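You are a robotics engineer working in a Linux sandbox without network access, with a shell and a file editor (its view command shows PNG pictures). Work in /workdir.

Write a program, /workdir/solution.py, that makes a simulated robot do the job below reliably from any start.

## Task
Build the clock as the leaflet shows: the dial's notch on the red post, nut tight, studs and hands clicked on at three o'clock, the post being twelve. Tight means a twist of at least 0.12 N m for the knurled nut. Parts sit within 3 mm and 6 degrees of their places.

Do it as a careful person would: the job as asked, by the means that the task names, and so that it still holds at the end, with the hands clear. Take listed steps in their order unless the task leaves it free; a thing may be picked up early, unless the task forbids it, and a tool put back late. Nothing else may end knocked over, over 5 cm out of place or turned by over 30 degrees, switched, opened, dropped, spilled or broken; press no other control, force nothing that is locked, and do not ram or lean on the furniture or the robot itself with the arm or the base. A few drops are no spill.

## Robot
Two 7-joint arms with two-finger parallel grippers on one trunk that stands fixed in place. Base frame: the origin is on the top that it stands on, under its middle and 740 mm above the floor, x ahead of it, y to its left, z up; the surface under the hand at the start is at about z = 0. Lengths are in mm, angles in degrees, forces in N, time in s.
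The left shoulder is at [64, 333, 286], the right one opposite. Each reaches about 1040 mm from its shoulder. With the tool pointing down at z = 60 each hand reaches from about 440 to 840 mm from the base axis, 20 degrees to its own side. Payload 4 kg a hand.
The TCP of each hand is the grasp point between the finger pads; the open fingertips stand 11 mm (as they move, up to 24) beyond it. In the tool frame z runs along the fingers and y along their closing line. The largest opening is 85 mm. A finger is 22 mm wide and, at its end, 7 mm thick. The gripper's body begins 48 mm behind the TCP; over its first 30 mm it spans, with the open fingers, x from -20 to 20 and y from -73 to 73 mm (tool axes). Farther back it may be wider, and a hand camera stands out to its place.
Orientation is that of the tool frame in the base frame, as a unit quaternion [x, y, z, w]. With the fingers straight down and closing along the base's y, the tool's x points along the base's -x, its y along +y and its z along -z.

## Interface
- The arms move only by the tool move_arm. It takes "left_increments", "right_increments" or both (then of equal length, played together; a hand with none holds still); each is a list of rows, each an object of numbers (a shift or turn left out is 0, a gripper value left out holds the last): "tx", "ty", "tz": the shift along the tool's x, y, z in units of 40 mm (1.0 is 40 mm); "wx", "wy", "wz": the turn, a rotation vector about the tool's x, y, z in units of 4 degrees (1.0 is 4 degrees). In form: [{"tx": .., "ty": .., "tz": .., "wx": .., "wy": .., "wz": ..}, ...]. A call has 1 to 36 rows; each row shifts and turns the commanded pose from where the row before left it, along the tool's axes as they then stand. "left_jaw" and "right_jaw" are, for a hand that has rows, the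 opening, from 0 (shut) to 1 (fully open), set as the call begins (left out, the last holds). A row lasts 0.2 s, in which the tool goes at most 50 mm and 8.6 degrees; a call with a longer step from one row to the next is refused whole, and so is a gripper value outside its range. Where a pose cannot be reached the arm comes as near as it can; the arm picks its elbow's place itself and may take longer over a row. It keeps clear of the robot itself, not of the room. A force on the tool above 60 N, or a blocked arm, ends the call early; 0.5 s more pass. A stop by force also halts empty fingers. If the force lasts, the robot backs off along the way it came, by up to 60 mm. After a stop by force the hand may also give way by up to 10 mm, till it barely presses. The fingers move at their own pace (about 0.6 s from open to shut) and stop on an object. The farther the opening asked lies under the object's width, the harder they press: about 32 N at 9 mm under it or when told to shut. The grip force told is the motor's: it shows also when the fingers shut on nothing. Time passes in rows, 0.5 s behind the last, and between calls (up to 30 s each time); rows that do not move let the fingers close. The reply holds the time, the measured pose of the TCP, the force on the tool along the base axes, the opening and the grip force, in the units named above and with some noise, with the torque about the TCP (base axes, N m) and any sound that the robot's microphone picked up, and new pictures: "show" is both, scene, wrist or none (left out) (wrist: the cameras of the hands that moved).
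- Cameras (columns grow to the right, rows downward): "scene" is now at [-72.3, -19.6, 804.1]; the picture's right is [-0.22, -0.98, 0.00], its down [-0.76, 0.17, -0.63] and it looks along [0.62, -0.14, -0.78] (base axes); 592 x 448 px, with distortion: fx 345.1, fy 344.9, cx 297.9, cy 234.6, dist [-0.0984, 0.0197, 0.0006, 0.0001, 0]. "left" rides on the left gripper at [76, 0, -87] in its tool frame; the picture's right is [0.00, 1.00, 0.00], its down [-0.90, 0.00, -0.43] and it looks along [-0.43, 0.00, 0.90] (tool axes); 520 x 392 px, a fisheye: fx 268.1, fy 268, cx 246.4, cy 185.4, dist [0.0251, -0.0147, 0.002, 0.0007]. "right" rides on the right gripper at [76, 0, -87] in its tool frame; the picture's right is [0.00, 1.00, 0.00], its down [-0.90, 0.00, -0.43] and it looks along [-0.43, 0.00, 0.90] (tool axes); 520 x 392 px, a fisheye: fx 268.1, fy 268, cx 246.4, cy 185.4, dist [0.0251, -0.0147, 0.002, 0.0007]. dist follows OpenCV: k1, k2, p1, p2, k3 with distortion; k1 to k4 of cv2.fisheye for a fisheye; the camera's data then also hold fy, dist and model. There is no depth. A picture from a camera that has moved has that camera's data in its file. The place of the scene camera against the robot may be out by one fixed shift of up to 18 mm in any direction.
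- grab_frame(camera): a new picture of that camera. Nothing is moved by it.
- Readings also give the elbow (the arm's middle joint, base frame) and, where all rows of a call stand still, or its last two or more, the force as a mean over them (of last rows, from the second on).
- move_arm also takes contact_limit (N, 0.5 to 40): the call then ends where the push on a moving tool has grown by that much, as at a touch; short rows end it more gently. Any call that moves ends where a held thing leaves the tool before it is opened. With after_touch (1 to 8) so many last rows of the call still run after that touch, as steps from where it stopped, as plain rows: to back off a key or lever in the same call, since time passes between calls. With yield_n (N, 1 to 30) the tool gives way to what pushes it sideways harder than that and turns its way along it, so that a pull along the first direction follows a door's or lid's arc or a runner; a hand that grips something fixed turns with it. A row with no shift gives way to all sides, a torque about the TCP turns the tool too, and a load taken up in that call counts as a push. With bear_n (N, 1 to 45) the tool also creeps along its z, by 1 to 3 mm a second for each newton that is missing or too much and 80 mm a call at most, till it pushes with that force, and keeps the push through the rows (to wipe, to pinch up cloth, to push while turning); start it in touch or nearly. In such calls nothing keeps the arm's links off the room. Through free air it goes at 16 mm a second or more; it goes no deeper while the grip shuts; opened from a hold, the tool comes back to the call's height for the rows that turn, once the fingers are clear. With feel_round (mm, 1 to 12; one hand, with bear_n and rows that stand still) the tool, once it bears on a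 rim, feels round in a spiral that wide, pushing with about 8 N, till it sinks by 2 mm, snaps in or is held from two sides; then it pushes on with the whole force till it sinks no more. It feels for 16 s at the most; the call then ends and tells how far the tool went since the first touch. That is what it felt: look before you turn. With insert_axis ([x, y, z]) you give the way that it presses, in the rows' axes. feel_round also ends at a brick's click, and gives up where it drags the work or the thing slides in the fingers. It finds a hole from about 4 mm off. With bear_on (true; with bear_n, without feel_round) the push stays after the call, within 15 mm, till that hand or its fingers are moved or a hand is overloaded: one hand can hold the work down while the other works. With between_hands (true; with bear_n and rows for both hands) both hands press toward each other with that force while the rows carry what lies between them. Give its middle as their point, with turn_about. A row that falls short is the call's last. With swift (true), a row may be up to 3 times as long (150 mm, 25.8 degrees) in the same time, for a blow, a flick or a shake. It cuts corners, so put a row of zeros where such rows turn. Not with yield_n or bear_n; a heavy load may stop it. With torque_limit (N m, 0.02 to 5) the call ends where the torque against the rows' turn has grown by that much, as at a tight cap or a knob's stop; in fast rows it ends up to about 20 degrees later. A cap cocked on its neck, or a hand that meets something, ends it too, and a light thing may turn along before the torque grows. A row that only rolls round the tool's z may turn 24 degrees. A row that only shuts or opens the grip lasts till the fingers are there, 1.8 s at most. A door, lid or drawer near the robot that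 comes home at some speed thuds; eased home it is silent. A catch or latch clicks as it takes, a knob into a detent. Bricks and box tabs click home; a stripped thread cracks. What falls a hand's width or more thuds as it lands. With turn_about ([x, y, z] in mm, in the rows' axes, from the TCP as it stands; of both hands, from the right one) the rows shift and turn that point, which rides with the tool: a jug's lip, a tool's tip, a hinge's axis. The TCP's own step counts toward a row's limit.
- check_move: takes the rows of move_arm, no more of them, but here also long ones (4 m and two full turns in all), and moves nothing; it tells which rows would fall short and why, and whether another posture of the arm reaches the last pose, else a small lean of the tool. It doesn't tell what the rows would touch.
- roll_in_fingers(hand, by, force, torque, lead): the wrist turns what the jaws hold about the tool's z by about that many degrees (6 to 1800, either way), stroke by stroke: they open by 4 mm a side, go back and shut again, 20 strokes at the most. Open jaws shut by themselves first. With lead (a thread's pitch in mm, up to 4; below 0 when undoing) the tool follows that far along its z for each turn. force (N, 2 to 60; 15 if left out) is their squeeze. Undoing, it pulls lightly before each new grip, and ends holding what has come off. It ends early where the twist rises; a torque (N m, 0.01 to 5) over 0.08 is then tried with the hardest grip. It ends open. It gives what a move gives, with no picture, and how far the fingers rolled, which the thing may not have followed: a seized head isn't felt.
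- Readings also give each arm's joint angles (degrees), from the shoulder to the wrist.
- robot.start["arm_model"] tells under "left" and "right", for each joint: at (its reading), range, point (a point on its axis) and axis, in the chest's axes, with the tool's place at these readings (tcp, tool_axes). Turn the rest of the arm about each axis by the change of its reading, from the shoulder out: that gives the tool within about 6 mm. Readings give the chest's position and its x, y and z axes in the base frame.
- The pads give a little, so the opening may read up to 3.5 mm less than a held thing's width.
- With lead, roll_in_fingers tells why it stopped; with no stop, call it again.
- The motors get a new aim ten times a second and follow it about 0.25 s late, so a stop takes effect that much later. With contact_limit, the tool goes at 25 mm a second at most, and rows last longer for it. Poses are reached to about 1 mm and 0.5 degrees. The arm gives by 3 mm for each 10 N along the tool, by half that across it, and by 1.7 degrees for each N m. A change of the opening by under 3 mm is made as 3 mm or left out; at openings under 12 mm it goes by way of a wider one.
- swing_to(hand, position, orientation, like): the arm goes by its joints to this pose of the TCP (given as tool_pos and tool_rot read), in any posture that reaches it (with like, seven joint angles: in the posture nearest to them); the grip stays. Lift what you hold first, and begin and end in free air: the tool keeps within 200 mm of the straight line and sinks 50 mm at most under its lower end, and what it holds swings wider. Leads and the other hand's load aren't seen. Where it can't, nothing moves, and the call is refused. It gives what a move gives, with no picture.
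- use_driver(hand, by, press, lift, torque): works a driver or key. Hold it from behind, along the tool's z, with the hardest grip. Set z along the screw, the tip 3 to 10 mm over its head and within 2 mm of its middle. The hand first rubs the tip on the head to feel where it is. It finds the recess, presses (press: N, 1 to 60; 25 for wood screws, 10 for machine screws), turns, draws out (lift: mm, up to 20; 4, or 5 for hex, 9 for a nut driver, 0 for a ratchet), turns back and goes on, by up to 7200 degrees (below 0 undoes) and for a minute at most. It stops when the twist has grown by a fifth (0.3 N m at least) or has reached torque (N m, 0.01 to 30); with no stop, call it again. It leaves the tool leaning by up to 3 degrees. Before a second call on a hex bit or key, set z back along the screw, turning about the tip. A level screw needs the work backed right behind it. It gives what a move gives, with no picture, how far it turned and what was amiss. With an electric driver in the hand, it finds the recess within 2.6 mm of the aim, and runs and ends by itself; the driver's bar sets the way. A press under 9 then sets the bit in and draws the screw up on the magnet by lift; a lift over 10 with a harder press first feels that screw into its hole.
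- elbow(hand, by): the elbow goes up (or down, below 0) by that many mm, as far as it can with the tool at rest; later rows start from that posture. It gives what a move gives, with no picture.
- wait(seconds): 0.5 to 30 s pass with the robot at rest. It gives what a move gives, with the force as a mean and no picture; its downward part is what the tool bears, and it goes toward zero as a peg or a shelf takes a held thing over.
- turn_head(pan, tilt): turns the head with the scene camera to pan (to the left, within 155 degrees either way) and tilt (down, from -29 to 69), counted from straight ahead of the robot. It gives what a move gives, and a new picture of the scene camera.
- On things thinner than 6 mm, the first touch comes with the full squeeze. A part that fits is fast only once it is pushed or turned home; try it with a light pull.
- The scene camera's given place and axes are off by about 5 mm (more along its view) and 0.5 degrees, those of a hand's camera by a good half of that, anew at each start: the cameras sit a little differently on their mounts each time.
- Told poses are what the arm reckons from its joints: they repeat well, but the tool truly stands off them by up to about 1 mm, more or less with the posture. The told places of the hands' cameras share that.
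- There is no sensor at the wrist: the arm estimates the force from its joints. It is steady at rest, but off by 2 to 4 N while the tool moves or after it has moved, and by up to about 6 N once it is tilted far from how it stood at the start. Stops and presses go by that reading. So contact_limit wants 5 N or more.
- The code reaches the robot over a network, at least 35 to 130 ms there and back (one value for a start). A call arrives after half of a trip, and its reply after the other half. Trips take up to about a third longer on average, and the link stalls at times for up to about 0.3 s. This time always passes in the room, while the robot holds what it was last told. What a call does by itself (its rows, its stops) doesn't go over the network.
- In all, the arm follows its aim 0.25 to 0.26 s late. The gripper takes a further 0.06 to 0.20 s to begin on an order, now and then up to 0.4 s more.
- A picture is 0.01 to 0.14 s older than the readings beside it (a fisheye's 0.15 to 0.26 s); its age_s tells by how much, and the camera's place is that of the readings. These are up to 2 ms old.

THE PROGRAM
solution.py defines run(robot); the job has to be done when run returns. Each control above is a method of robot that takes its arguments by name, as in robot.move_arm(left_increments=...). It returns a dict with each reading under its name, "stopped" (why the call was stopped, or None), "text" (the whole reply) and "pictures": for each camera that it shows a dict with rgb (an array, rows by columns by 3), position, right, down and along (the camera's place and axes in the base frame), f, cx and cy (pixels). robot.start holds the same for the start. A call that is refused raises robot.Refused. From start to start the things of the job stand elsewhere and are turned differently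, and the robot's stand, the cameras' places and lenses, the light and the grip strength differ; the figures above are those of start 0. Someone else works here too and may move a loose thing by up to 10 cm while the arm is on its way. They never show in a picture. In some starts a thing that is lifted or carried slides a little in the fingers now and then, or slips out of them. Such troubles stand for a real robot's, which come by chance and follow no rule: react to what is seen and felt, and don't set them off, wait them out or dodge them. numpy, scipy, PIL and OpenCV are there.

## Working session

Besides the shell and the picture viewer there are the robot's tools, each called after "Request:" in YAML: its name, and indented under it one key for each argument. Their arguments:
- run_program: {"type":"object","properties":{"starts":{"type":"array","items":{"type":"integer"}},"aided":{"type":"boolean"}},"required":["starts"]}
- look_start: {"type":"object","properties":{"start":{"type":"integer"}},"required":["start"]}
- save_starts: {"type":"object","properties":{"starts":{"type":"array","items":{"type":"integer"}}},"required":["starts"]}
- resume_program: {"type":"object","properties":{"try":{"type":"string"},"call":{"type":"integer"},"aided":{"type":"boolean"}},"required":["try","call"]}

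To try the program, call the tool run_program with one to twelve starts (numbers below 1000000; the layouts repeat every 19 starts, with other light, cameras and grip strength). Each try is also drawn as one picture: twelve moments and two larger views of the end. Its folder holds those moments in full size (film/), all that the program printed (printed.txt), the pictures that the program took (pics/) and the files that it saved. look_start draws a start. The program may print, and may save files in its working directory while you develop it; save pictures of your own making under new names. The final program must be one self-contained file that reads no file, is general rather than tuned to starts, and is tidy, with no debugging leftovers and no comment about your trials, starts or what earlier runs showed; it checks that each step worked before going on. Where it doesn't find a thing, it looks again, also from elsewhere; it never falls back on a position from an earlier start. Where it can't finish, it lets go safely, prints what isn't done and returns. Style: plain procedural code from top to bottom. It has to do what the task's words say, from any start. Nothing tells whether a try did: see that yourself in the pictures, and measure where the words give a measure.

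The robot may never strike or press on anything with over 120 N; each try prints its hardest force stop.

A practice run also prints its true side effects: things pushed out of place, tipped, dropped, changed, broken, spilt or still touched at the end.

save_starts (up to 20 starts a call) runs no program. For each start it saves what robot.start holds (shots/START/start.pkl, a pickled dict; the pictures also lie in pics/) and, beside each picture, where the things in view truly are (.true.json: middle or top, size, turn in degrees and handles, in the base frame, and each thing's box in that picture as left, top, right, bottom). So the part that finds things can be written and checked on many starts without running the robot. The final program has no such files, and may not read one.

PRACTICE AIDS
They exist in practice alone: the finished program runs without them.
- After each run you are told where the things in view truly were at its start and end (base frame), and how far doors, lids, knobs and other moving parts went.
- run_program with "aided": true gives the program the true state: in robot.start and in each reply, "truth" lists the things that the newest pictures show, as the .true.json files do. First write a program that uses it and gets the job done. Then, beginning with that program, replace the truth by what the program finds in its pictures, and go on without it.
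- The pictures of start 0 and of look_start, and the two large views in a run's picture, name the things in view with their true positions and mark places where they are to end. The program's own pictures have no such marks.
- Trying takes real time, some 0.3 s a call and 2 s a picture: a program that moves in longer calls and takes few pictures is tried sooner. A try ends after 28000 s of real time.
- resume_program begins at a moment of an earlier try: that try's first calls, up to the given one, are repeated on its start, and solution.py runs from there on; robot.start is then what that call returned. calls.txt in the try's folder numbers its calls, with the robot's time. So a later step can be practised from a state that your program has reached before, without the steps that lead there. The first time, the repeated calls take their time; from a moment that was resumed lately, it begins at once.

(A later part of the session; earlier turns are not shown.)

```bash
cd /workdir; ls; wc -l src/*.py; ls runs 2>/dev/null | tail -20
```

```text
b1.py
build.py
cal0.npy
d1.py
drop.py
e1.py
e10.py
e11.py
e12.py
e2.py
e3.py
e4.py
e5.py
e6.py
e7.py
e8.py
e9.py
ed.py
full.py
geo.py
h1.py
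h2.py
h3.py
ih.py
ih2.py
k1.py
kin.py
lg.sh
lg2.sh
lib0.py
m1.py
m2.py
m3.py
m4.py
m5.py
mont.py
mounts.pkl
mv.py
off.py
p1.py
p2.py
pics
runs
s1.py
s10.py
s11.py
s2.py
s3.py
s4.py
s5.py
s6.py
s7.py
s8.py
s9.py
shots
solution.py
src
src_bak023
src_old
start0
t1.py
t2.py
t3.py
t4.py
t5.py
v
x1.py
x2.py
x3.py
x4.py
y1.py
y2.py
z.py
z2.py
  334 src/a_core.py
  125 src/b_fit.py
  136 src/c_jig.py
  182 src/d_find.py
  204 src/e_grasp.py
  167 src/f_dial.py
  223 src/g_steps.py
   64 src/h_turn.py
   36 src/y_run.py
   45 src/zdev.py
 1516 total
025_start49
025_start53
026_start47
027_start55
027_start56
027_start57
027_start58
027_start59
027_start61
028_start47
029_start61
030_start61
031_start47
032_start47
033_start55
033_start56
033_start57
033_start58
033_start59
033_start61
```

```bash
cd /workdir; cat src/a_core.py
```

```text
"""Builds the poured wall clock in its jig, in the leaflet's order.

Lengths are in mm, angles in degrees, forces in N. A "place" is [x, y, z, yaw] in the base frame.
"""
from itertools import product

import cv2
import numpy as np
from scipy.ndimage import map_coordinates, uniform_filter1d
from scipy.spatial.transform import Rotation

# The robot.
SHOULDER = np.array([60.0, -330.0, 286.0])      # of the right arm, which does the work
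WRIST, REACH = 310.0, 715.0                     # TCP to wrist, and shoulder to wrist at most
POSTURE = [5.0, 20.0, 40.0, 85.0, -12.0, 80.0, -141.0]  # its joint angles with the elbow up and outward
CAMERA = np.array([76.0, 0.0, -87.0])           # in the tool's axes
UP, STILL = np.array([0.0, 0.0, 1.0]), np.zeros(3)
TRAVEL_Z = 125.0                                # TCP height at which a held part clears everything on the board

# What is fixed on the board, in the board's axes: middle, half sizes and top.
BOARD, RACK, BAR = (0, 0, 380, 167, 6), (265, -17, 66, 12, 18), (270, -92, 45, 4, 16)
HAND_RESTS = [(204, 61, 31, 7, 18), (214, 116, 41, 7, 18)]
PEDESTAL = (-225, 22, 36)

# The clock in its jig: the height of each part's underside, and the radius of the stud holes and the posts.
SEAT = {"movement": 36.0, "rubber washer": 52.0, "dial": 55.0, "brass washer": 61.0, "nut": 62.6, "stud": 61.0,
        "hour hand": 71.6, "minute hand": 78.1}
JIG_LEVELS = [14.0, 36.0, 43.0, 52.0, 61.0]     # its plate, its nest, its rim, the movement's top and the dial's
BUSH_TOP, SHAFT_TOP = 70.5, 84.5
DIAL_RADIUS, HOLE_RADIUS, RED_POST_RADIUS = 85.0, 68.75, 82.0

# Everything that the program knows while it runs.
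known = {}


class Trouble(Exception):
    """A step that cannot be completed."""


# ---------------------------------------------------------------- geometry

def heading(angle):
    return np.array([np.cos(np.radians(angle)), np.sin(np.radians(angle)), 0.0])


def angle_of(vector):
    return np.degrees(np.arctan2(vector[1], vector[0]))


def wrap(angle, period=360.0):
    return (angle + period / 2) % period - period / 2


def turn(vector):
    """Rotation matrix of a rotation vector in degrees."""
    return Rotation.from_rotvec(vector, degrees=True).as_matrix()


def turn_vector(matrix):
    return Rotation.from_matrix(matrix).as_rotvec(degrees=True)


def at(xy, z):
    return np.array([xy[0], xy[1], z], float)


def apart(a, b):
    return float(np.hypot(a[0] - b[0], a[1] - b[1]))


def to_base(place, points):
    return np.asarray(points, float) @ turn(UP * place[3]).T + place[:3]


def to_local(place, points):
    return (np.asarray(points, float) - place[:3]) @ turn(UP * place[3])


def downward(yaw, lean=0.0):
    """Tool pointing down, its camera looking along yaw, the fingers leaning that way by lean."""
    return turn(UP * yaw) @ turn([0.0, 180.0 - lean, 0.0])


# ---------------------------------------------------------------- moving the arms

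def command(name, **arguments):
    known["reply"] = getattr(known["robot"], name)(**{key: value for key, value in arguments.items() if value is not None})
    known["sounds"] += str(known["reply"].get("heard", ""))
    if "left the tool" in str(known["reply"]["stopped"]):
        known["lost at"] = pose()[0]
    return known["reply"]


def pose(hand="right"):
    reply = known["reply"]
    return np.array(reply[hand + "_tool_pos"], float), Rotation.from_quat(reply[hand + "_tool_rot"]).as_matrix()


def gap(hand="right"):
    return known["reply"][hand + "_finger_gap"]


def force(hand="right"):
    return np.array(known["reply"][hand + "_ft_force"], float)


def tip_reach(opening):
    """How far the fingertips stand beyond the TCP at this opening."""
    return np.sqrt(57.4 ** 2 - (opening / 2 - 5.4) ** 2) - 33.1


def follow(hand, poses, step=45.0, swing=8.0, still=0, jaw=None, **options):
    """Goes through the poses on straight lines, from the pose last commanded."""
    position, rotation = known["aim"][hand]
    rows = []
    for goal, goal_rotation in poses:
        spin = turn_vector(rotation.T @ goal_rotation)
        rolls_only = np.linalg.norm(goal - position) < 0.01 and np.hypot(*spin[:2]) < 0.01
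        count = int(max(np.linalg.norm(goal - position) / step, np.linalg.norm(spin) / (22 if rolls_only else swing))) + 1
        for i in range(count):
            shift = (rotation @ turn(spin * i / count)).T @ (goal - position) / count
            values = np.r_[shift / 40, spin / count / 4]
            rows.append(dict(zip(("tx", "ty", "tz", "wx", "wy", "wz"), map(float, values))))
        position, rotation = np.array(goal, float), goal_rotation
    rows += [{}] * still
    if jaw is not None:
        options[hand + "_jaw"] = float(np.clip(jaw / 85, 0, 1))
    known["aim"][hand] = position, rotation
    for first in range(0, len(rows), 36):
        reply = command("move_arm", **{hand + "_increments": rows[first:first + 36]}, **options)
        if reply["stopped"]:
            known["aim"][hand] = pose(hand)
            break
    return reply


def move(position, rotation=None, hand="right", **options):
    rotation = known["aim"][hand][1] if rotation is None else rotation
    return follow(hand, [(np.array(position, float), rotation)], **options)


def shift(vector, hand="right", **options):
    return move(known["aim"][hand][0] + vector, None, hand, **options)


def approach(position, rotation, lifts=(14.0, 7.0, 0.0), limit=8):
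    """Comes down to a pose in steps, taking out after each what the arm is off. False where it touches on the way."""
    trim = np.zeros(3)
    for number, lift in enumerate(lifts):
        goal = position + lift * UP
        step = 30 if number == 0 else 2.5
        if move(goal + trim, rotation, step=step, contact_limit=limit if number else None)["stopped"]:
            return False
        trim = np.clip(trim + 0.7 * (goal - pose()[0]) / (1 + 0.4 * number), -2, 2)
    return True


def set_jaw(opening):
    shift(STILL, jaw=opening, still=2)


def yaw_of(rotation):
    return angle_of(rotation[:, 1]) - 90


def bearing(point):
    return angle_of(point[:3] - SHOULDER)


def roll_of(yaw, point):
    """The yaw of a downward tool against its arm; the wrist covers about 15 to 345 of it."""
    return (yaw - bearing(point)) % 360


def roll_now():
    """The tool's roll, with the wrist joint telling which turn of it this is."""
    position, rotation = known["aim"]["right"]
    rough = known["reply"]["right_joint angles"][6] + 170
    return rough + wrap(roll_of(yaw_of(rotation), position) - rough)


def lean_for(point):
    """The lean that a tool at roll 180 needs to work at a far point."""
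    return -float(np.clip((apart(point, SHOULDER) - 680) / 4, 0, 45))


def reachable(position, rotation, margin=0):
    """Whether the right arm can take this pose; a wrist that lies low has to keep off the leaflet behind the board."""
    wrist = at(position, max(position[2], 100)) - WRIST * rotation[:, 2]
    if rotation[2, 2] > -0.8 and to_local(known["board"], wrist)[1] > 120:
        return False
    return np.linalg.norm(wrist - SHOULDER) < REACH - margin and abs(roll_of(yaw_of(rotation), position) - 180) < 165 - margin


def travel(position, yaw, lean=0.0, height=TRAVEL_Z, **options):
    """Takes the tool over everything to a new pose, rolling the way that the wrist allows. False where it falls short."""
    start, rotation = known["aim"]["right"]
    rolls = roll_now(), roll_of(yaw, position)
    leans = np.degrees(np.arctan2(rotation[:, 2] @ heading(yaw_of(rotation)), -rotation[2, 2])), lean
    a, b = at(start, max(start[2], height)), at(position, max(position[2], height))
    poses = [(a, rotation)] if a[2] > start[2] + 1 else []
    parts = int(max(abs(rolls[1] - rolls[0]) / 30, apart(a, b) / 170)) + 1
    for part in np.arange(1, parts + 1) / parts:
        point = a + (b - a) * part
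        poses.append((point, downward(bearing(point) + np.interp(part, [0, 1], rolls), np.interp(part, [0, 1], leans))))
    if b[2] > position[2]:
        poses.append((np.array(position, float), downward(yaw, lean)))
    return arrive(poses, **options)


def arrive(poses, still=2, **options):
    """Follows the poses and tells whether the tool got to the last of them."""
    stopped = follow("right", poses, still=still, **options)["stopped"]
    position, rotation = known["aim"]["right"] = pose()
    return not stopped and np.linalg.norm(position - poses[-1][0]) < 6 and np.linalg.norm(turn_vector(rotation.T @ poses[-1][1])) < 3


# ---------------------------------------------------------------- the cameras

def view_of(picture, camera):
    axes = np.array([picture["right"], picture["down"], picture["along"]], float).T
    view = dict(picture, camera=camera, axes=Rotation.from_matrix(axes).as_matrix())
    view["image"] = cv2.GaussianBlur(np.asarray(picture["rgb"], np.float32), (0, 0), 0.6)
    view["free"] = np.ones(view["image"].shape[:2], np.uint8)
    if camera != "scene":
        view["tool"], view["gap"] = pose(camera), gap(camera)
        mask_gripper(view)
    return view


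def look(camera="right"):
    return view_of(known["robot"].grab_frame(camera=camera)["pictures"][camera], camera)


def camera_pose(view):
    """The told pose of the camera, corrected by what was measured of its mount."""
    mount = view["mount"] if "mount" in view else known["mount"][view["camera"]]
    return view["position"] + view["axes"] @ mount[:3], view["axes"] @ turn(mount[3:])


def project(view, points):
    origin, axes = camera_pose(view)
    q, k = (np.asarray(points, float) - origin) @ axes, view["dist"]
    radius = np.maximum(np.hypot(q[..., 0], q[..., 1]), 1e-9)
    if view["model"] == "fisheye":
        bent = np.minimum(np.arctan2(radius, q[..., 2]), 1.6)
        bent = bent * np.polyval([k[3], k[2], k[1], k[0], 1], bent ** 2)
    else:
        bent = np.minimum(radius / np.maximum(q[..., 2], 1e-3), 3.0)
        bent = bent * np.polyval([k[1], k[0], 1], bent ** 2)
    scale = bent / radius
    return np.stack([view["f"] * scale * q[..., 0] + view["cx"], view["fy"] * scale * q[..., 1] + view["cy"]], -1)


def mask_gripper(view):
    """Marks the pixels that the gripper and the lens's rim hide."""
    position, rotation = view["tool"]
    half, tip = view["gap"] / 2, tip_reach(view["gap"])
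    hidden = np.zeros_like(view["free"])
    boxes = [(-22, 22, -76, 76, -85, -45)]
    for side in (1, -1):
        boxes.append((-12, 12, side * (half - 1), side * (half + 9), tip - 38, tip + 1))
        boxes.append((-12, 12, side * (half + 5), side * (half + 16), tip - 38, tip - 14))
        boxes.append((-20, 20, side * (half - 1), side * 76, -50, tip - 36))
    for box in boxes:
        corners = np.array(np.meshgrid(*[np.linspace(box[i], box[i + 1], 4) for i in (0, 2, 4)])).reshape(3, -1).T
        hull = cv2.convexHull(np.round(project(view, corners @ rotation.T + position)).astype(np.int32))
        cv2.fillConvexPoly(hidden, hull, 1)
    rows, columns = np.indices(hidden.shape)
    hidden[np.hypot(columns - view["cx"], rows - view["cy"]) > 285] = 1
    view["free"] = 1 - cv2.dilate(hidden, np.ones((7, 7), np.uint8))


def sample(image, pixels):
    return map_coordinates(image, [pixels[..., 1], pixels[..., 0]], order=1, mode="constant")


def top_view(view, image, middle, z, half, scale):
    """An image of this view as seen on the level z from above: rows along y, columns along x."""
    steps = np.arange(-half, half + scale / 2, scale)
    x, y = np.meshgrid(middle[0] + steps, middle[1] + steps)
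    points = np.stack([x, y, np.full_like(x, z)], -1)
    pixels = project(view, points)
    return sample(image, pixels), sample(view["free"].astype(np.float32), pixels) > 0.99, points


def match(view, image, middle, z, reach, scale, pattern, size, yaws=(0,), count=1):
    """The places within reach of a middle where pattern(x, y) lies best on the image, each with how strongly it shows.

    The pattern is +1 where the image should be high and -1 where it should be low, and spreads out by size."""
    top, seen, points = top_view(view, image, middle, z, reach + size, scale)
    near = np.linalg.norm(points - at(middle, z), axis=2) < reach
    steps = np.arange(-int(size / scale), int(size / scale) + 1) * scale
    x, y = np.meshgrid(steps, steps)
    layers = np.dstack([seen, seen * top]).astype(np.float32)
    best, best_yaw = np.full(top.shape, -9.0), np.zeros(top.shape)
    for yaw in yaws:
        c, s, _ = heading(yaw)
        signs = pattern(c * x + s * y, c * y - s * x)
        score, share = 0.0, 1.0
        for sign in (1, -1):
            kernel = (signs == sign).astype(np.float32) / np.sum(signs == sign)
            weight, total = cv2.split(cv2.filter2D(layers, -1, kernel, borderType=cv2.BORDER_CONSTANT))
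            score = score + sign * total / np.maximum(weight, 0.01)
            share = np.minimum(share, weight)
        better = near & (share > 0.55) & (score > best)
        best[better], best_yaw[better] = score[better], yaw
    peaks = []
    for _ in range(count):
        index = np.unravel_index(np.argmax(best), best.shape)
        peaks.append((np.r_[points[index], best_yaw[index]], float(best[index])))
        best[np.linalg.norm(points - points[index], axis=2) < min(size, 30)] = -9.0
    return peaks


def disc(outer, inner=-np.inf):
    """The signed distance from a disc or a ring."""
    return lambda x, y: np.maximum(np.hypot(x, y) - outer, inner - np.hypot(x, y))


def strip(first, last, half_width):
    """The signed distance from a rectangle that lies along x."""
    return lambda x, y: np.maximum(np.maximum(first - x, x - last), np.abs(y) - half_width)


def rimmed(rim, *shapes):
    """The pattern of a thing made of these shapes: +1 on it and -1 on a rim around it."""
    def pattern(x, y):
        distance = np.min([shape(x, y) for shape in shapes], 0)
        return 2 * (distance < 0) - (distance < rim)

    return pattern
```

```bash
cd /workdir; cat src/b_fit.py src/c_jig.py
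```

```text
def brightness(view):
    return np.sqrt(view["image"].mean(2) / 255)


def darkness(view):
    return -brightness(view)


def red_light(view):
    return view["image"][..., 0] / 255


def yellowness(view):
    return view["image"] @ [1, 1, -2] / (view["image"].sum(2) + 30)


def brassiness(view):
    """Yellowness with the wood toned down."""
    return 2 * np.clip(yellowness(view), 0, 0.5) ** 2


def gleam(view):
    """High on the well lit top of a brass part, low on its wall."""
    return view["image"] @ [0.5, 0.5, -1] / np.sqrt(255 * np.median(view["image"]) + 1)


def warmth(view):
    """Red over blue, as a logarithm: high on wood and brass, low on the blue board."""
    return np.log((view["image"][..., 0] + 8) / (view["image"][..., 2] + 8))


def redness(view):
    return np.log((view["image"][..., 0] + 8) / (view["image"][..., 1] + 8))


# ---------------------------------------------------------------- fitting outlines to pictures
# An outline has a row for each edge point: x, y, z, the outward direction, and the wall's depth below it.

def ring(radius, z, wall=0.0, middle=(0.0, 0.0), count=28):
    """A round edge; a radius below zero makes it the edge of a hole."""
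    angles = np.arange(count) * 360 / count
    out = np.c_[np.cos(np.radians(angles)), np.sin(np.radians(angles))]
    return np.c_[middle + radius * out, np.full(count, z), angles, np.full(count, wall)]


def path(corners, z, wall=0.0, spacing=4.0):
    """Straight edges through these corners, with the thing on their left."""
    rows = []
    for a, b in zip(np.array(corners[:-1], float), np.array(corners[1:], float)):
        count = max(int(apart(a, b) / spacing), 1)
        rows += [[*(a + (b - a) * (i + 1) / (count + 1)), z, angle_of(b - a) - 90, wall] for i in range(count)]
    return np.array(rows)


def box(half_x, half_y, z, wall=0.0, spacing=4.0):
    return path([(half_x, -half_y), (half_x, half_y), (-half_x, half_y), (-half_x, -half_y), (half_x, -half_y)],
                z, wall, spacing)


def draw(view, outline, place):
    """The pixels of an outline at a place, and the outward direction at each of them.

    A wall that faces the camera shows its foot. Two more values in the place tilt the thing about its own x and y."""
    rotation = turn(UP * place[3]) if len(place) == 4 else turn(UP * place[3]) @ turn([*place[4:6], 0])
    angles = np.radians(outline[:, 3])
    out = np.c_[np.cos(angles), np.sin(angles), 0 * angles] @ rotation.T
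    points = outline[:, :3] @ rotation.T + place[:3]
    facing = np.sum((camera_pose(view)[0] - points) * out, 1) > 0
    points = points - np.outer(facing * outline[:, 4], rotation[:, 2])
    pixels = project(view, points)
    along = project(view, points + 0.1 * np.cross(rotation[:, 2], out)) - pixels
    return pixels, np.c_[-along[:, 1], along[:, 0]] / np.linalg.norm(along, axis=1, keepdims=True)


def contrast(view, image, outline, place):
    """How much higher the image is just inside an outline than just outside it."""
    pixels, out = draw(view, outline, place)
    seen = sample(view["free"].astype(np.float32), pixels) > 0.5
    return np.sum((sample(image, pixels - 1.5 * out) - sample(image, pixels + 1.5 * out))[seen]) / max(np.sum(seen), len(seen) / 2)


def find_edges(view, image, pixels, out, width):
    """Where the image falls most steeply across an outline: the pixels, the fall, and which ones are in sight."""
    steps = np.arange(-width - 1, width + 1.01, 0.25)
    grid = pixels[:, None] + out[:, None] * steps[:, None]
    values = sample(image, grid)
    fall = values[:, :-6] - values[:, 6:]
    rows, best = np.arange(len(pixels)), np.clip(fall.argmax(1), 1, fall.shape[1] - 2)
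    a, b, c = fall[rows, best - 1], fall[rows, best], fall[rows, best + 1]
    offset = steps[3 + best] + 0.125 * np.clip((a - c) / np.minimum(a - 2 * b + c, -1e-9), -2, 2)
    seen = sample(view["free"].astype(np.float32), grid[:, ::4]).min(1) > 0.5
    return pixels + out * offset[:, None], np.where((b >= a) & (b >= c), b, 0.0), seen


def fit(views, layer, drawing, start, spread, widths, least=0.02):
    """The values for which drawing(view, values) lies on the edges of the views' layer, and the share that does.

    spread says how far each value may be from its start; widths are the pixels searched in each round."""
    values, spread = np.array(start, float), np.array(spread, float)
    images, free, share = [layer(view) for view in views], np.flatnonzero(spread), 0.0
    for width in widths:
        drawn = [drawing(view, values) for view in views]
        found = [find_edges(view, image, *lines, width) for view, image, lines in zip(views, images, drawn)]
        pixels, out = (np.concatenate(part) for part in zip(*drawn))
        edges, fall, seen = (np.concatenate(part) for part in zip(*found))
        slopes = []
        for index in free:
            moved = values + 0.01 * (np.arange(len(values)) == index)
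            change = np.concatenate([drawing(view, moved)[0] for view in views]) - pixels
            slopes.append(np.clip(np.sum(change * out, 1) / 0.01, -30, 30))
        slopes, miss, good = np.array(slopes).T, np.sum((edges - pixels) * out, 1), seen & (fall > least)
        step = np.zeros(len(free))
        for _ in range(5):
            weight = good / np.hypot(1, (miss - slopes @ step) / (0.3 * width)) / 0.6
            step = np.linalg.lstsq(np.r_[slopes * weight[:, None], np.diag(1 / spread[free])],
                                   np.r_[miss * weight, ((start - values) / np.maximum(spread, 1e-9))[free]], rcond=None)[0]
        values[free] += step
        share = np.sum(good & (np.abs(miss - slopes @ step) < 0.7)) / max(np.sum(seen), 0.25 * len(seen))
    return values, float(share)


def fit_place(views, layer, outline, place, spread, widths=(4, 3, 2, 1.5), least=0.02):
    return fit(views, layer, lambda view, values: draw(view, outline, values), place, spread, widths, least)


# ---------------------------------------------------------------- the board and the jig

JIG_RIM = np.vstack([box(36.8, 36.8, 43)] + [ring(7, 55, middle=HOLE_RADIUS * heading(a)[:2], count=16) for a in (0, 90, 180, 270)])

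# Where the hand camera looks for things from: the TCP in the board's axes.
LOOKOUTS = [(250, -25, 190), (250, 120, 190), (30, -25, 190), (30, 110, 190), (420, 20, 190), (-130, -10, 190)]


def find_board():
    """Finds the blue board with the scene camera."""
    def pattern(x, y):
        return 2 * (strip(-380, 380, 167)(x, y) < 0) - (strip(-410, 410, 197)(x, y) < 0).astype(int) - (strip(-340, 340, 127)(x, y) < 0)

    for pan in (None, -25, -50, 0, 25):
        if pan is not None:
            command("turn_head", pan=pan, tilt=50)
        view = look("scene")
        place, score = match(view, -np.clip(warmth(view), -0.8, 0.8), [650, -300], BOARD[4], 500, 7, pattern, 460, np.arange(46, 226, 2))[0]
        log("board", place, score)
        if score > 0.13:
            known["board"] = np.r_[at(place, 0), place[3]]
            return
    raise Trouble("the work board is not in sight")


def look_out(u, v, z):
    """A view across the board from this point above it."""
    point = to_base(known["board"], [u, v, z])
    lean = lean_for(point + 30 * heading(bearing(point)))
    travel(point, known["board"][3] + (90 if lean == 0 else 50), lean, jaw=85)
    return look()


def measure_board():
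    """Corrects the board's place by its stud rack."""
    for lookout in LOOKOUTS[:2] + [(230, -10, 150)]:
        view, board = look_out(*lookout), known["board"]
        rack, _ = match(view, np.clip(warmth(view), -0.3, 0.5), to_base(board, [*RACK[:2], 0]), RACK[4], 70, 2,
                        rimmed(10, strip(-64, 64, 11)), 80, board[3] + np.arange(-8, 9, 2))[0]
        rack, share = fit_place([view], red_light, box(*RACK[2:4], 0), rack, [5, 5, 0, 3], (5, 4, 3, 2, 1.5))
        log("rack", rack, share)
        if share > 0.55:
            known["board"] = np.r_[to_base(rack, [-RACK[0], -RACK[1], -RACK[4]]), rack[3]]
            return
    raise Trouble("the stud rack is not in sight")


def find_jig():
    """Finds the jig from above the board, then measures it and the mount of the hand camera from four sides."""
    yaw = known["board"][3] - 90
    for u in (100, 20, 200):
        travel(to_base(known["board"], [u, 0, 310]), yaw, jaw=85)
        view = look()
        place, _ = match(view, np.clip(warmth(view), -0.3, 0.5), known["board"], 43, 330, 3, rimmed(19, strip(-35, 35, 35)), 78, np.arange(0, 90, 5))[0]
        views = []
        for way, z in ((0, 150), (90, 110), (180, 100), (270, 130)):
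            travel(at(place, z) + heading(yaw + way) * (54 - 0.4 * z), yaw + way)
            views.append(dict(look(), index=len(views)))
        jig, mount, share = calibrate(views, np.r_[place[:2], 0, place[3]])
        log("jig", jig, mount, share)
        if share > 0.7:
            known["mount"]["right"] = mount
            known["jig"], known["rim"] = np.r_[jig[:3], twelve_way(views, jig)], JIG_RIM
            return
    raise Trouble("the jig is not in sight")


def calibrate(views, jig):
    """The jig's place and the camera's mount that fit these views; each view may be a little off as well."""
    def drawing(outline):
        return lambda view, values: draw(dict(view, mount=values[4:10] + np.r_[values[10:].reshape(-1, 3)[view["index"]], 0, 0, 0]),
                                         outline, values[:4])

    count = 3 * len(views)
    values, _ = fit(views, warmth, drawing(box(36.8, 36.8, 43, 23)), np.r_[jig, np.zeros(6 + count)],
                    [20, 20, 0, 10, 6, 6, 6, 0, 0, 0] + [0] * count, (18, 10, 6), 0.05)
    values, share = fit(views, red_light, drawing(JIG_RIM), values,
                        [20, 20, 0, 10, 6, 6, 6, 0.5, 0.5, 0.5] + [0.4] * count, (5, 4, 3, 2, 1.5, 1.5))
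    return values[:4], values[4:10], share


def twelve_way(views, jig):
    """The direction from the jig's middle to its red post."""
    ways = jig[3] + np.arange(4) * 90
    reds = [sum(sample(redness(view), project(view, at(jig, 62) + RED_POST_RADIUS * heading(way))[None])[0] for view in views) for way in ways]
    return wrap(ways[np.argmax(reds)])


def dial_outline(z=0.0):
    """The dial's rim, its holes and the studs that are in them."""
    holes = [ring(-3.75, z + 6, 0, HOLE_RADIUS * heading(way)[:2], 10) for way in (90, 180, 270) if way not in known["studded"]]
    studs = [ring(-5.9, z + 6, -7.6, HOLE_RADIUS * heading(way)[:2], 16) for way in known["studded"]]
    return np.vstack([ring(84.7, z + 6, 6, count=72)[2:-1]] + holes + studs)


def landmark():
    """What the jig is measured by: its dial once that is on, before that its wooden rim and its posts."""
    return (brightness, dial_outline(SEAT["dial"])) if "dial" in known["fitted"] else (red_light, known["rim"])


def track_jig(view):
    """Measures the jig anew. False where it isn't where it was."""
    jig, share = fit_place([view], *landmark(), known["jig"], [3, 3, 0, 3], (7, 4, 3, 2, 1.5))
    log("  track", jig - known["jig"], share)
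    if share > 0.4:
        known["jig"] = jig
    return share > 0.4


def find_jig_again(lean=0.0):
    """Looks for the jig round the place that it was moved from, whatever the hand holds."""
    posts = [lambda x, y, post=HOLE_RADIUS * heading(way): np.hypot(x - post[0], y - post[1]) - 7 for way in (0, 90, 180, 270)]
    pattern, z = (rimmed(9, disc(DIAL_RADIUS, 70)), 61) if "dial" in known["fitted"] else (rimmed(6, *posts), 55)
    for roll in (180, 110, 250):
        old = known["jig"]
        yaw = bearing(old) + roll
        travel(at(old, 260) + 45 * heading(yaw), yaw, lean)
        view = look()
        place, _ = match(view, landmark()[0](view), old, z, 140, 2, pattern, 95, old[3] + np.arange(-45, 45, 3))[0]
        known["jig"] = np.r_[place[:2], 0, notch_way(view, at(place, SEAT["dial"])) if "dial" in known["fitted"] else twelve_way([view], place)]
        if track_jig(view):
            return
        known["jig"] = old
    raise Trouble("the jig has gone out of sight")


def sight_jig():
    """Goes over the jig and measures it. False where it had been moved."""
    for attempt in range(3):
        travel(at(known["jig"], 120), bearing(known["jig"]) + 180, height=120, jaw=26)
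        if track_jig(look()):
            return attempt == 0
        find_jig_again()
    raise Trouble("the jig doesn't stay in its place")
```

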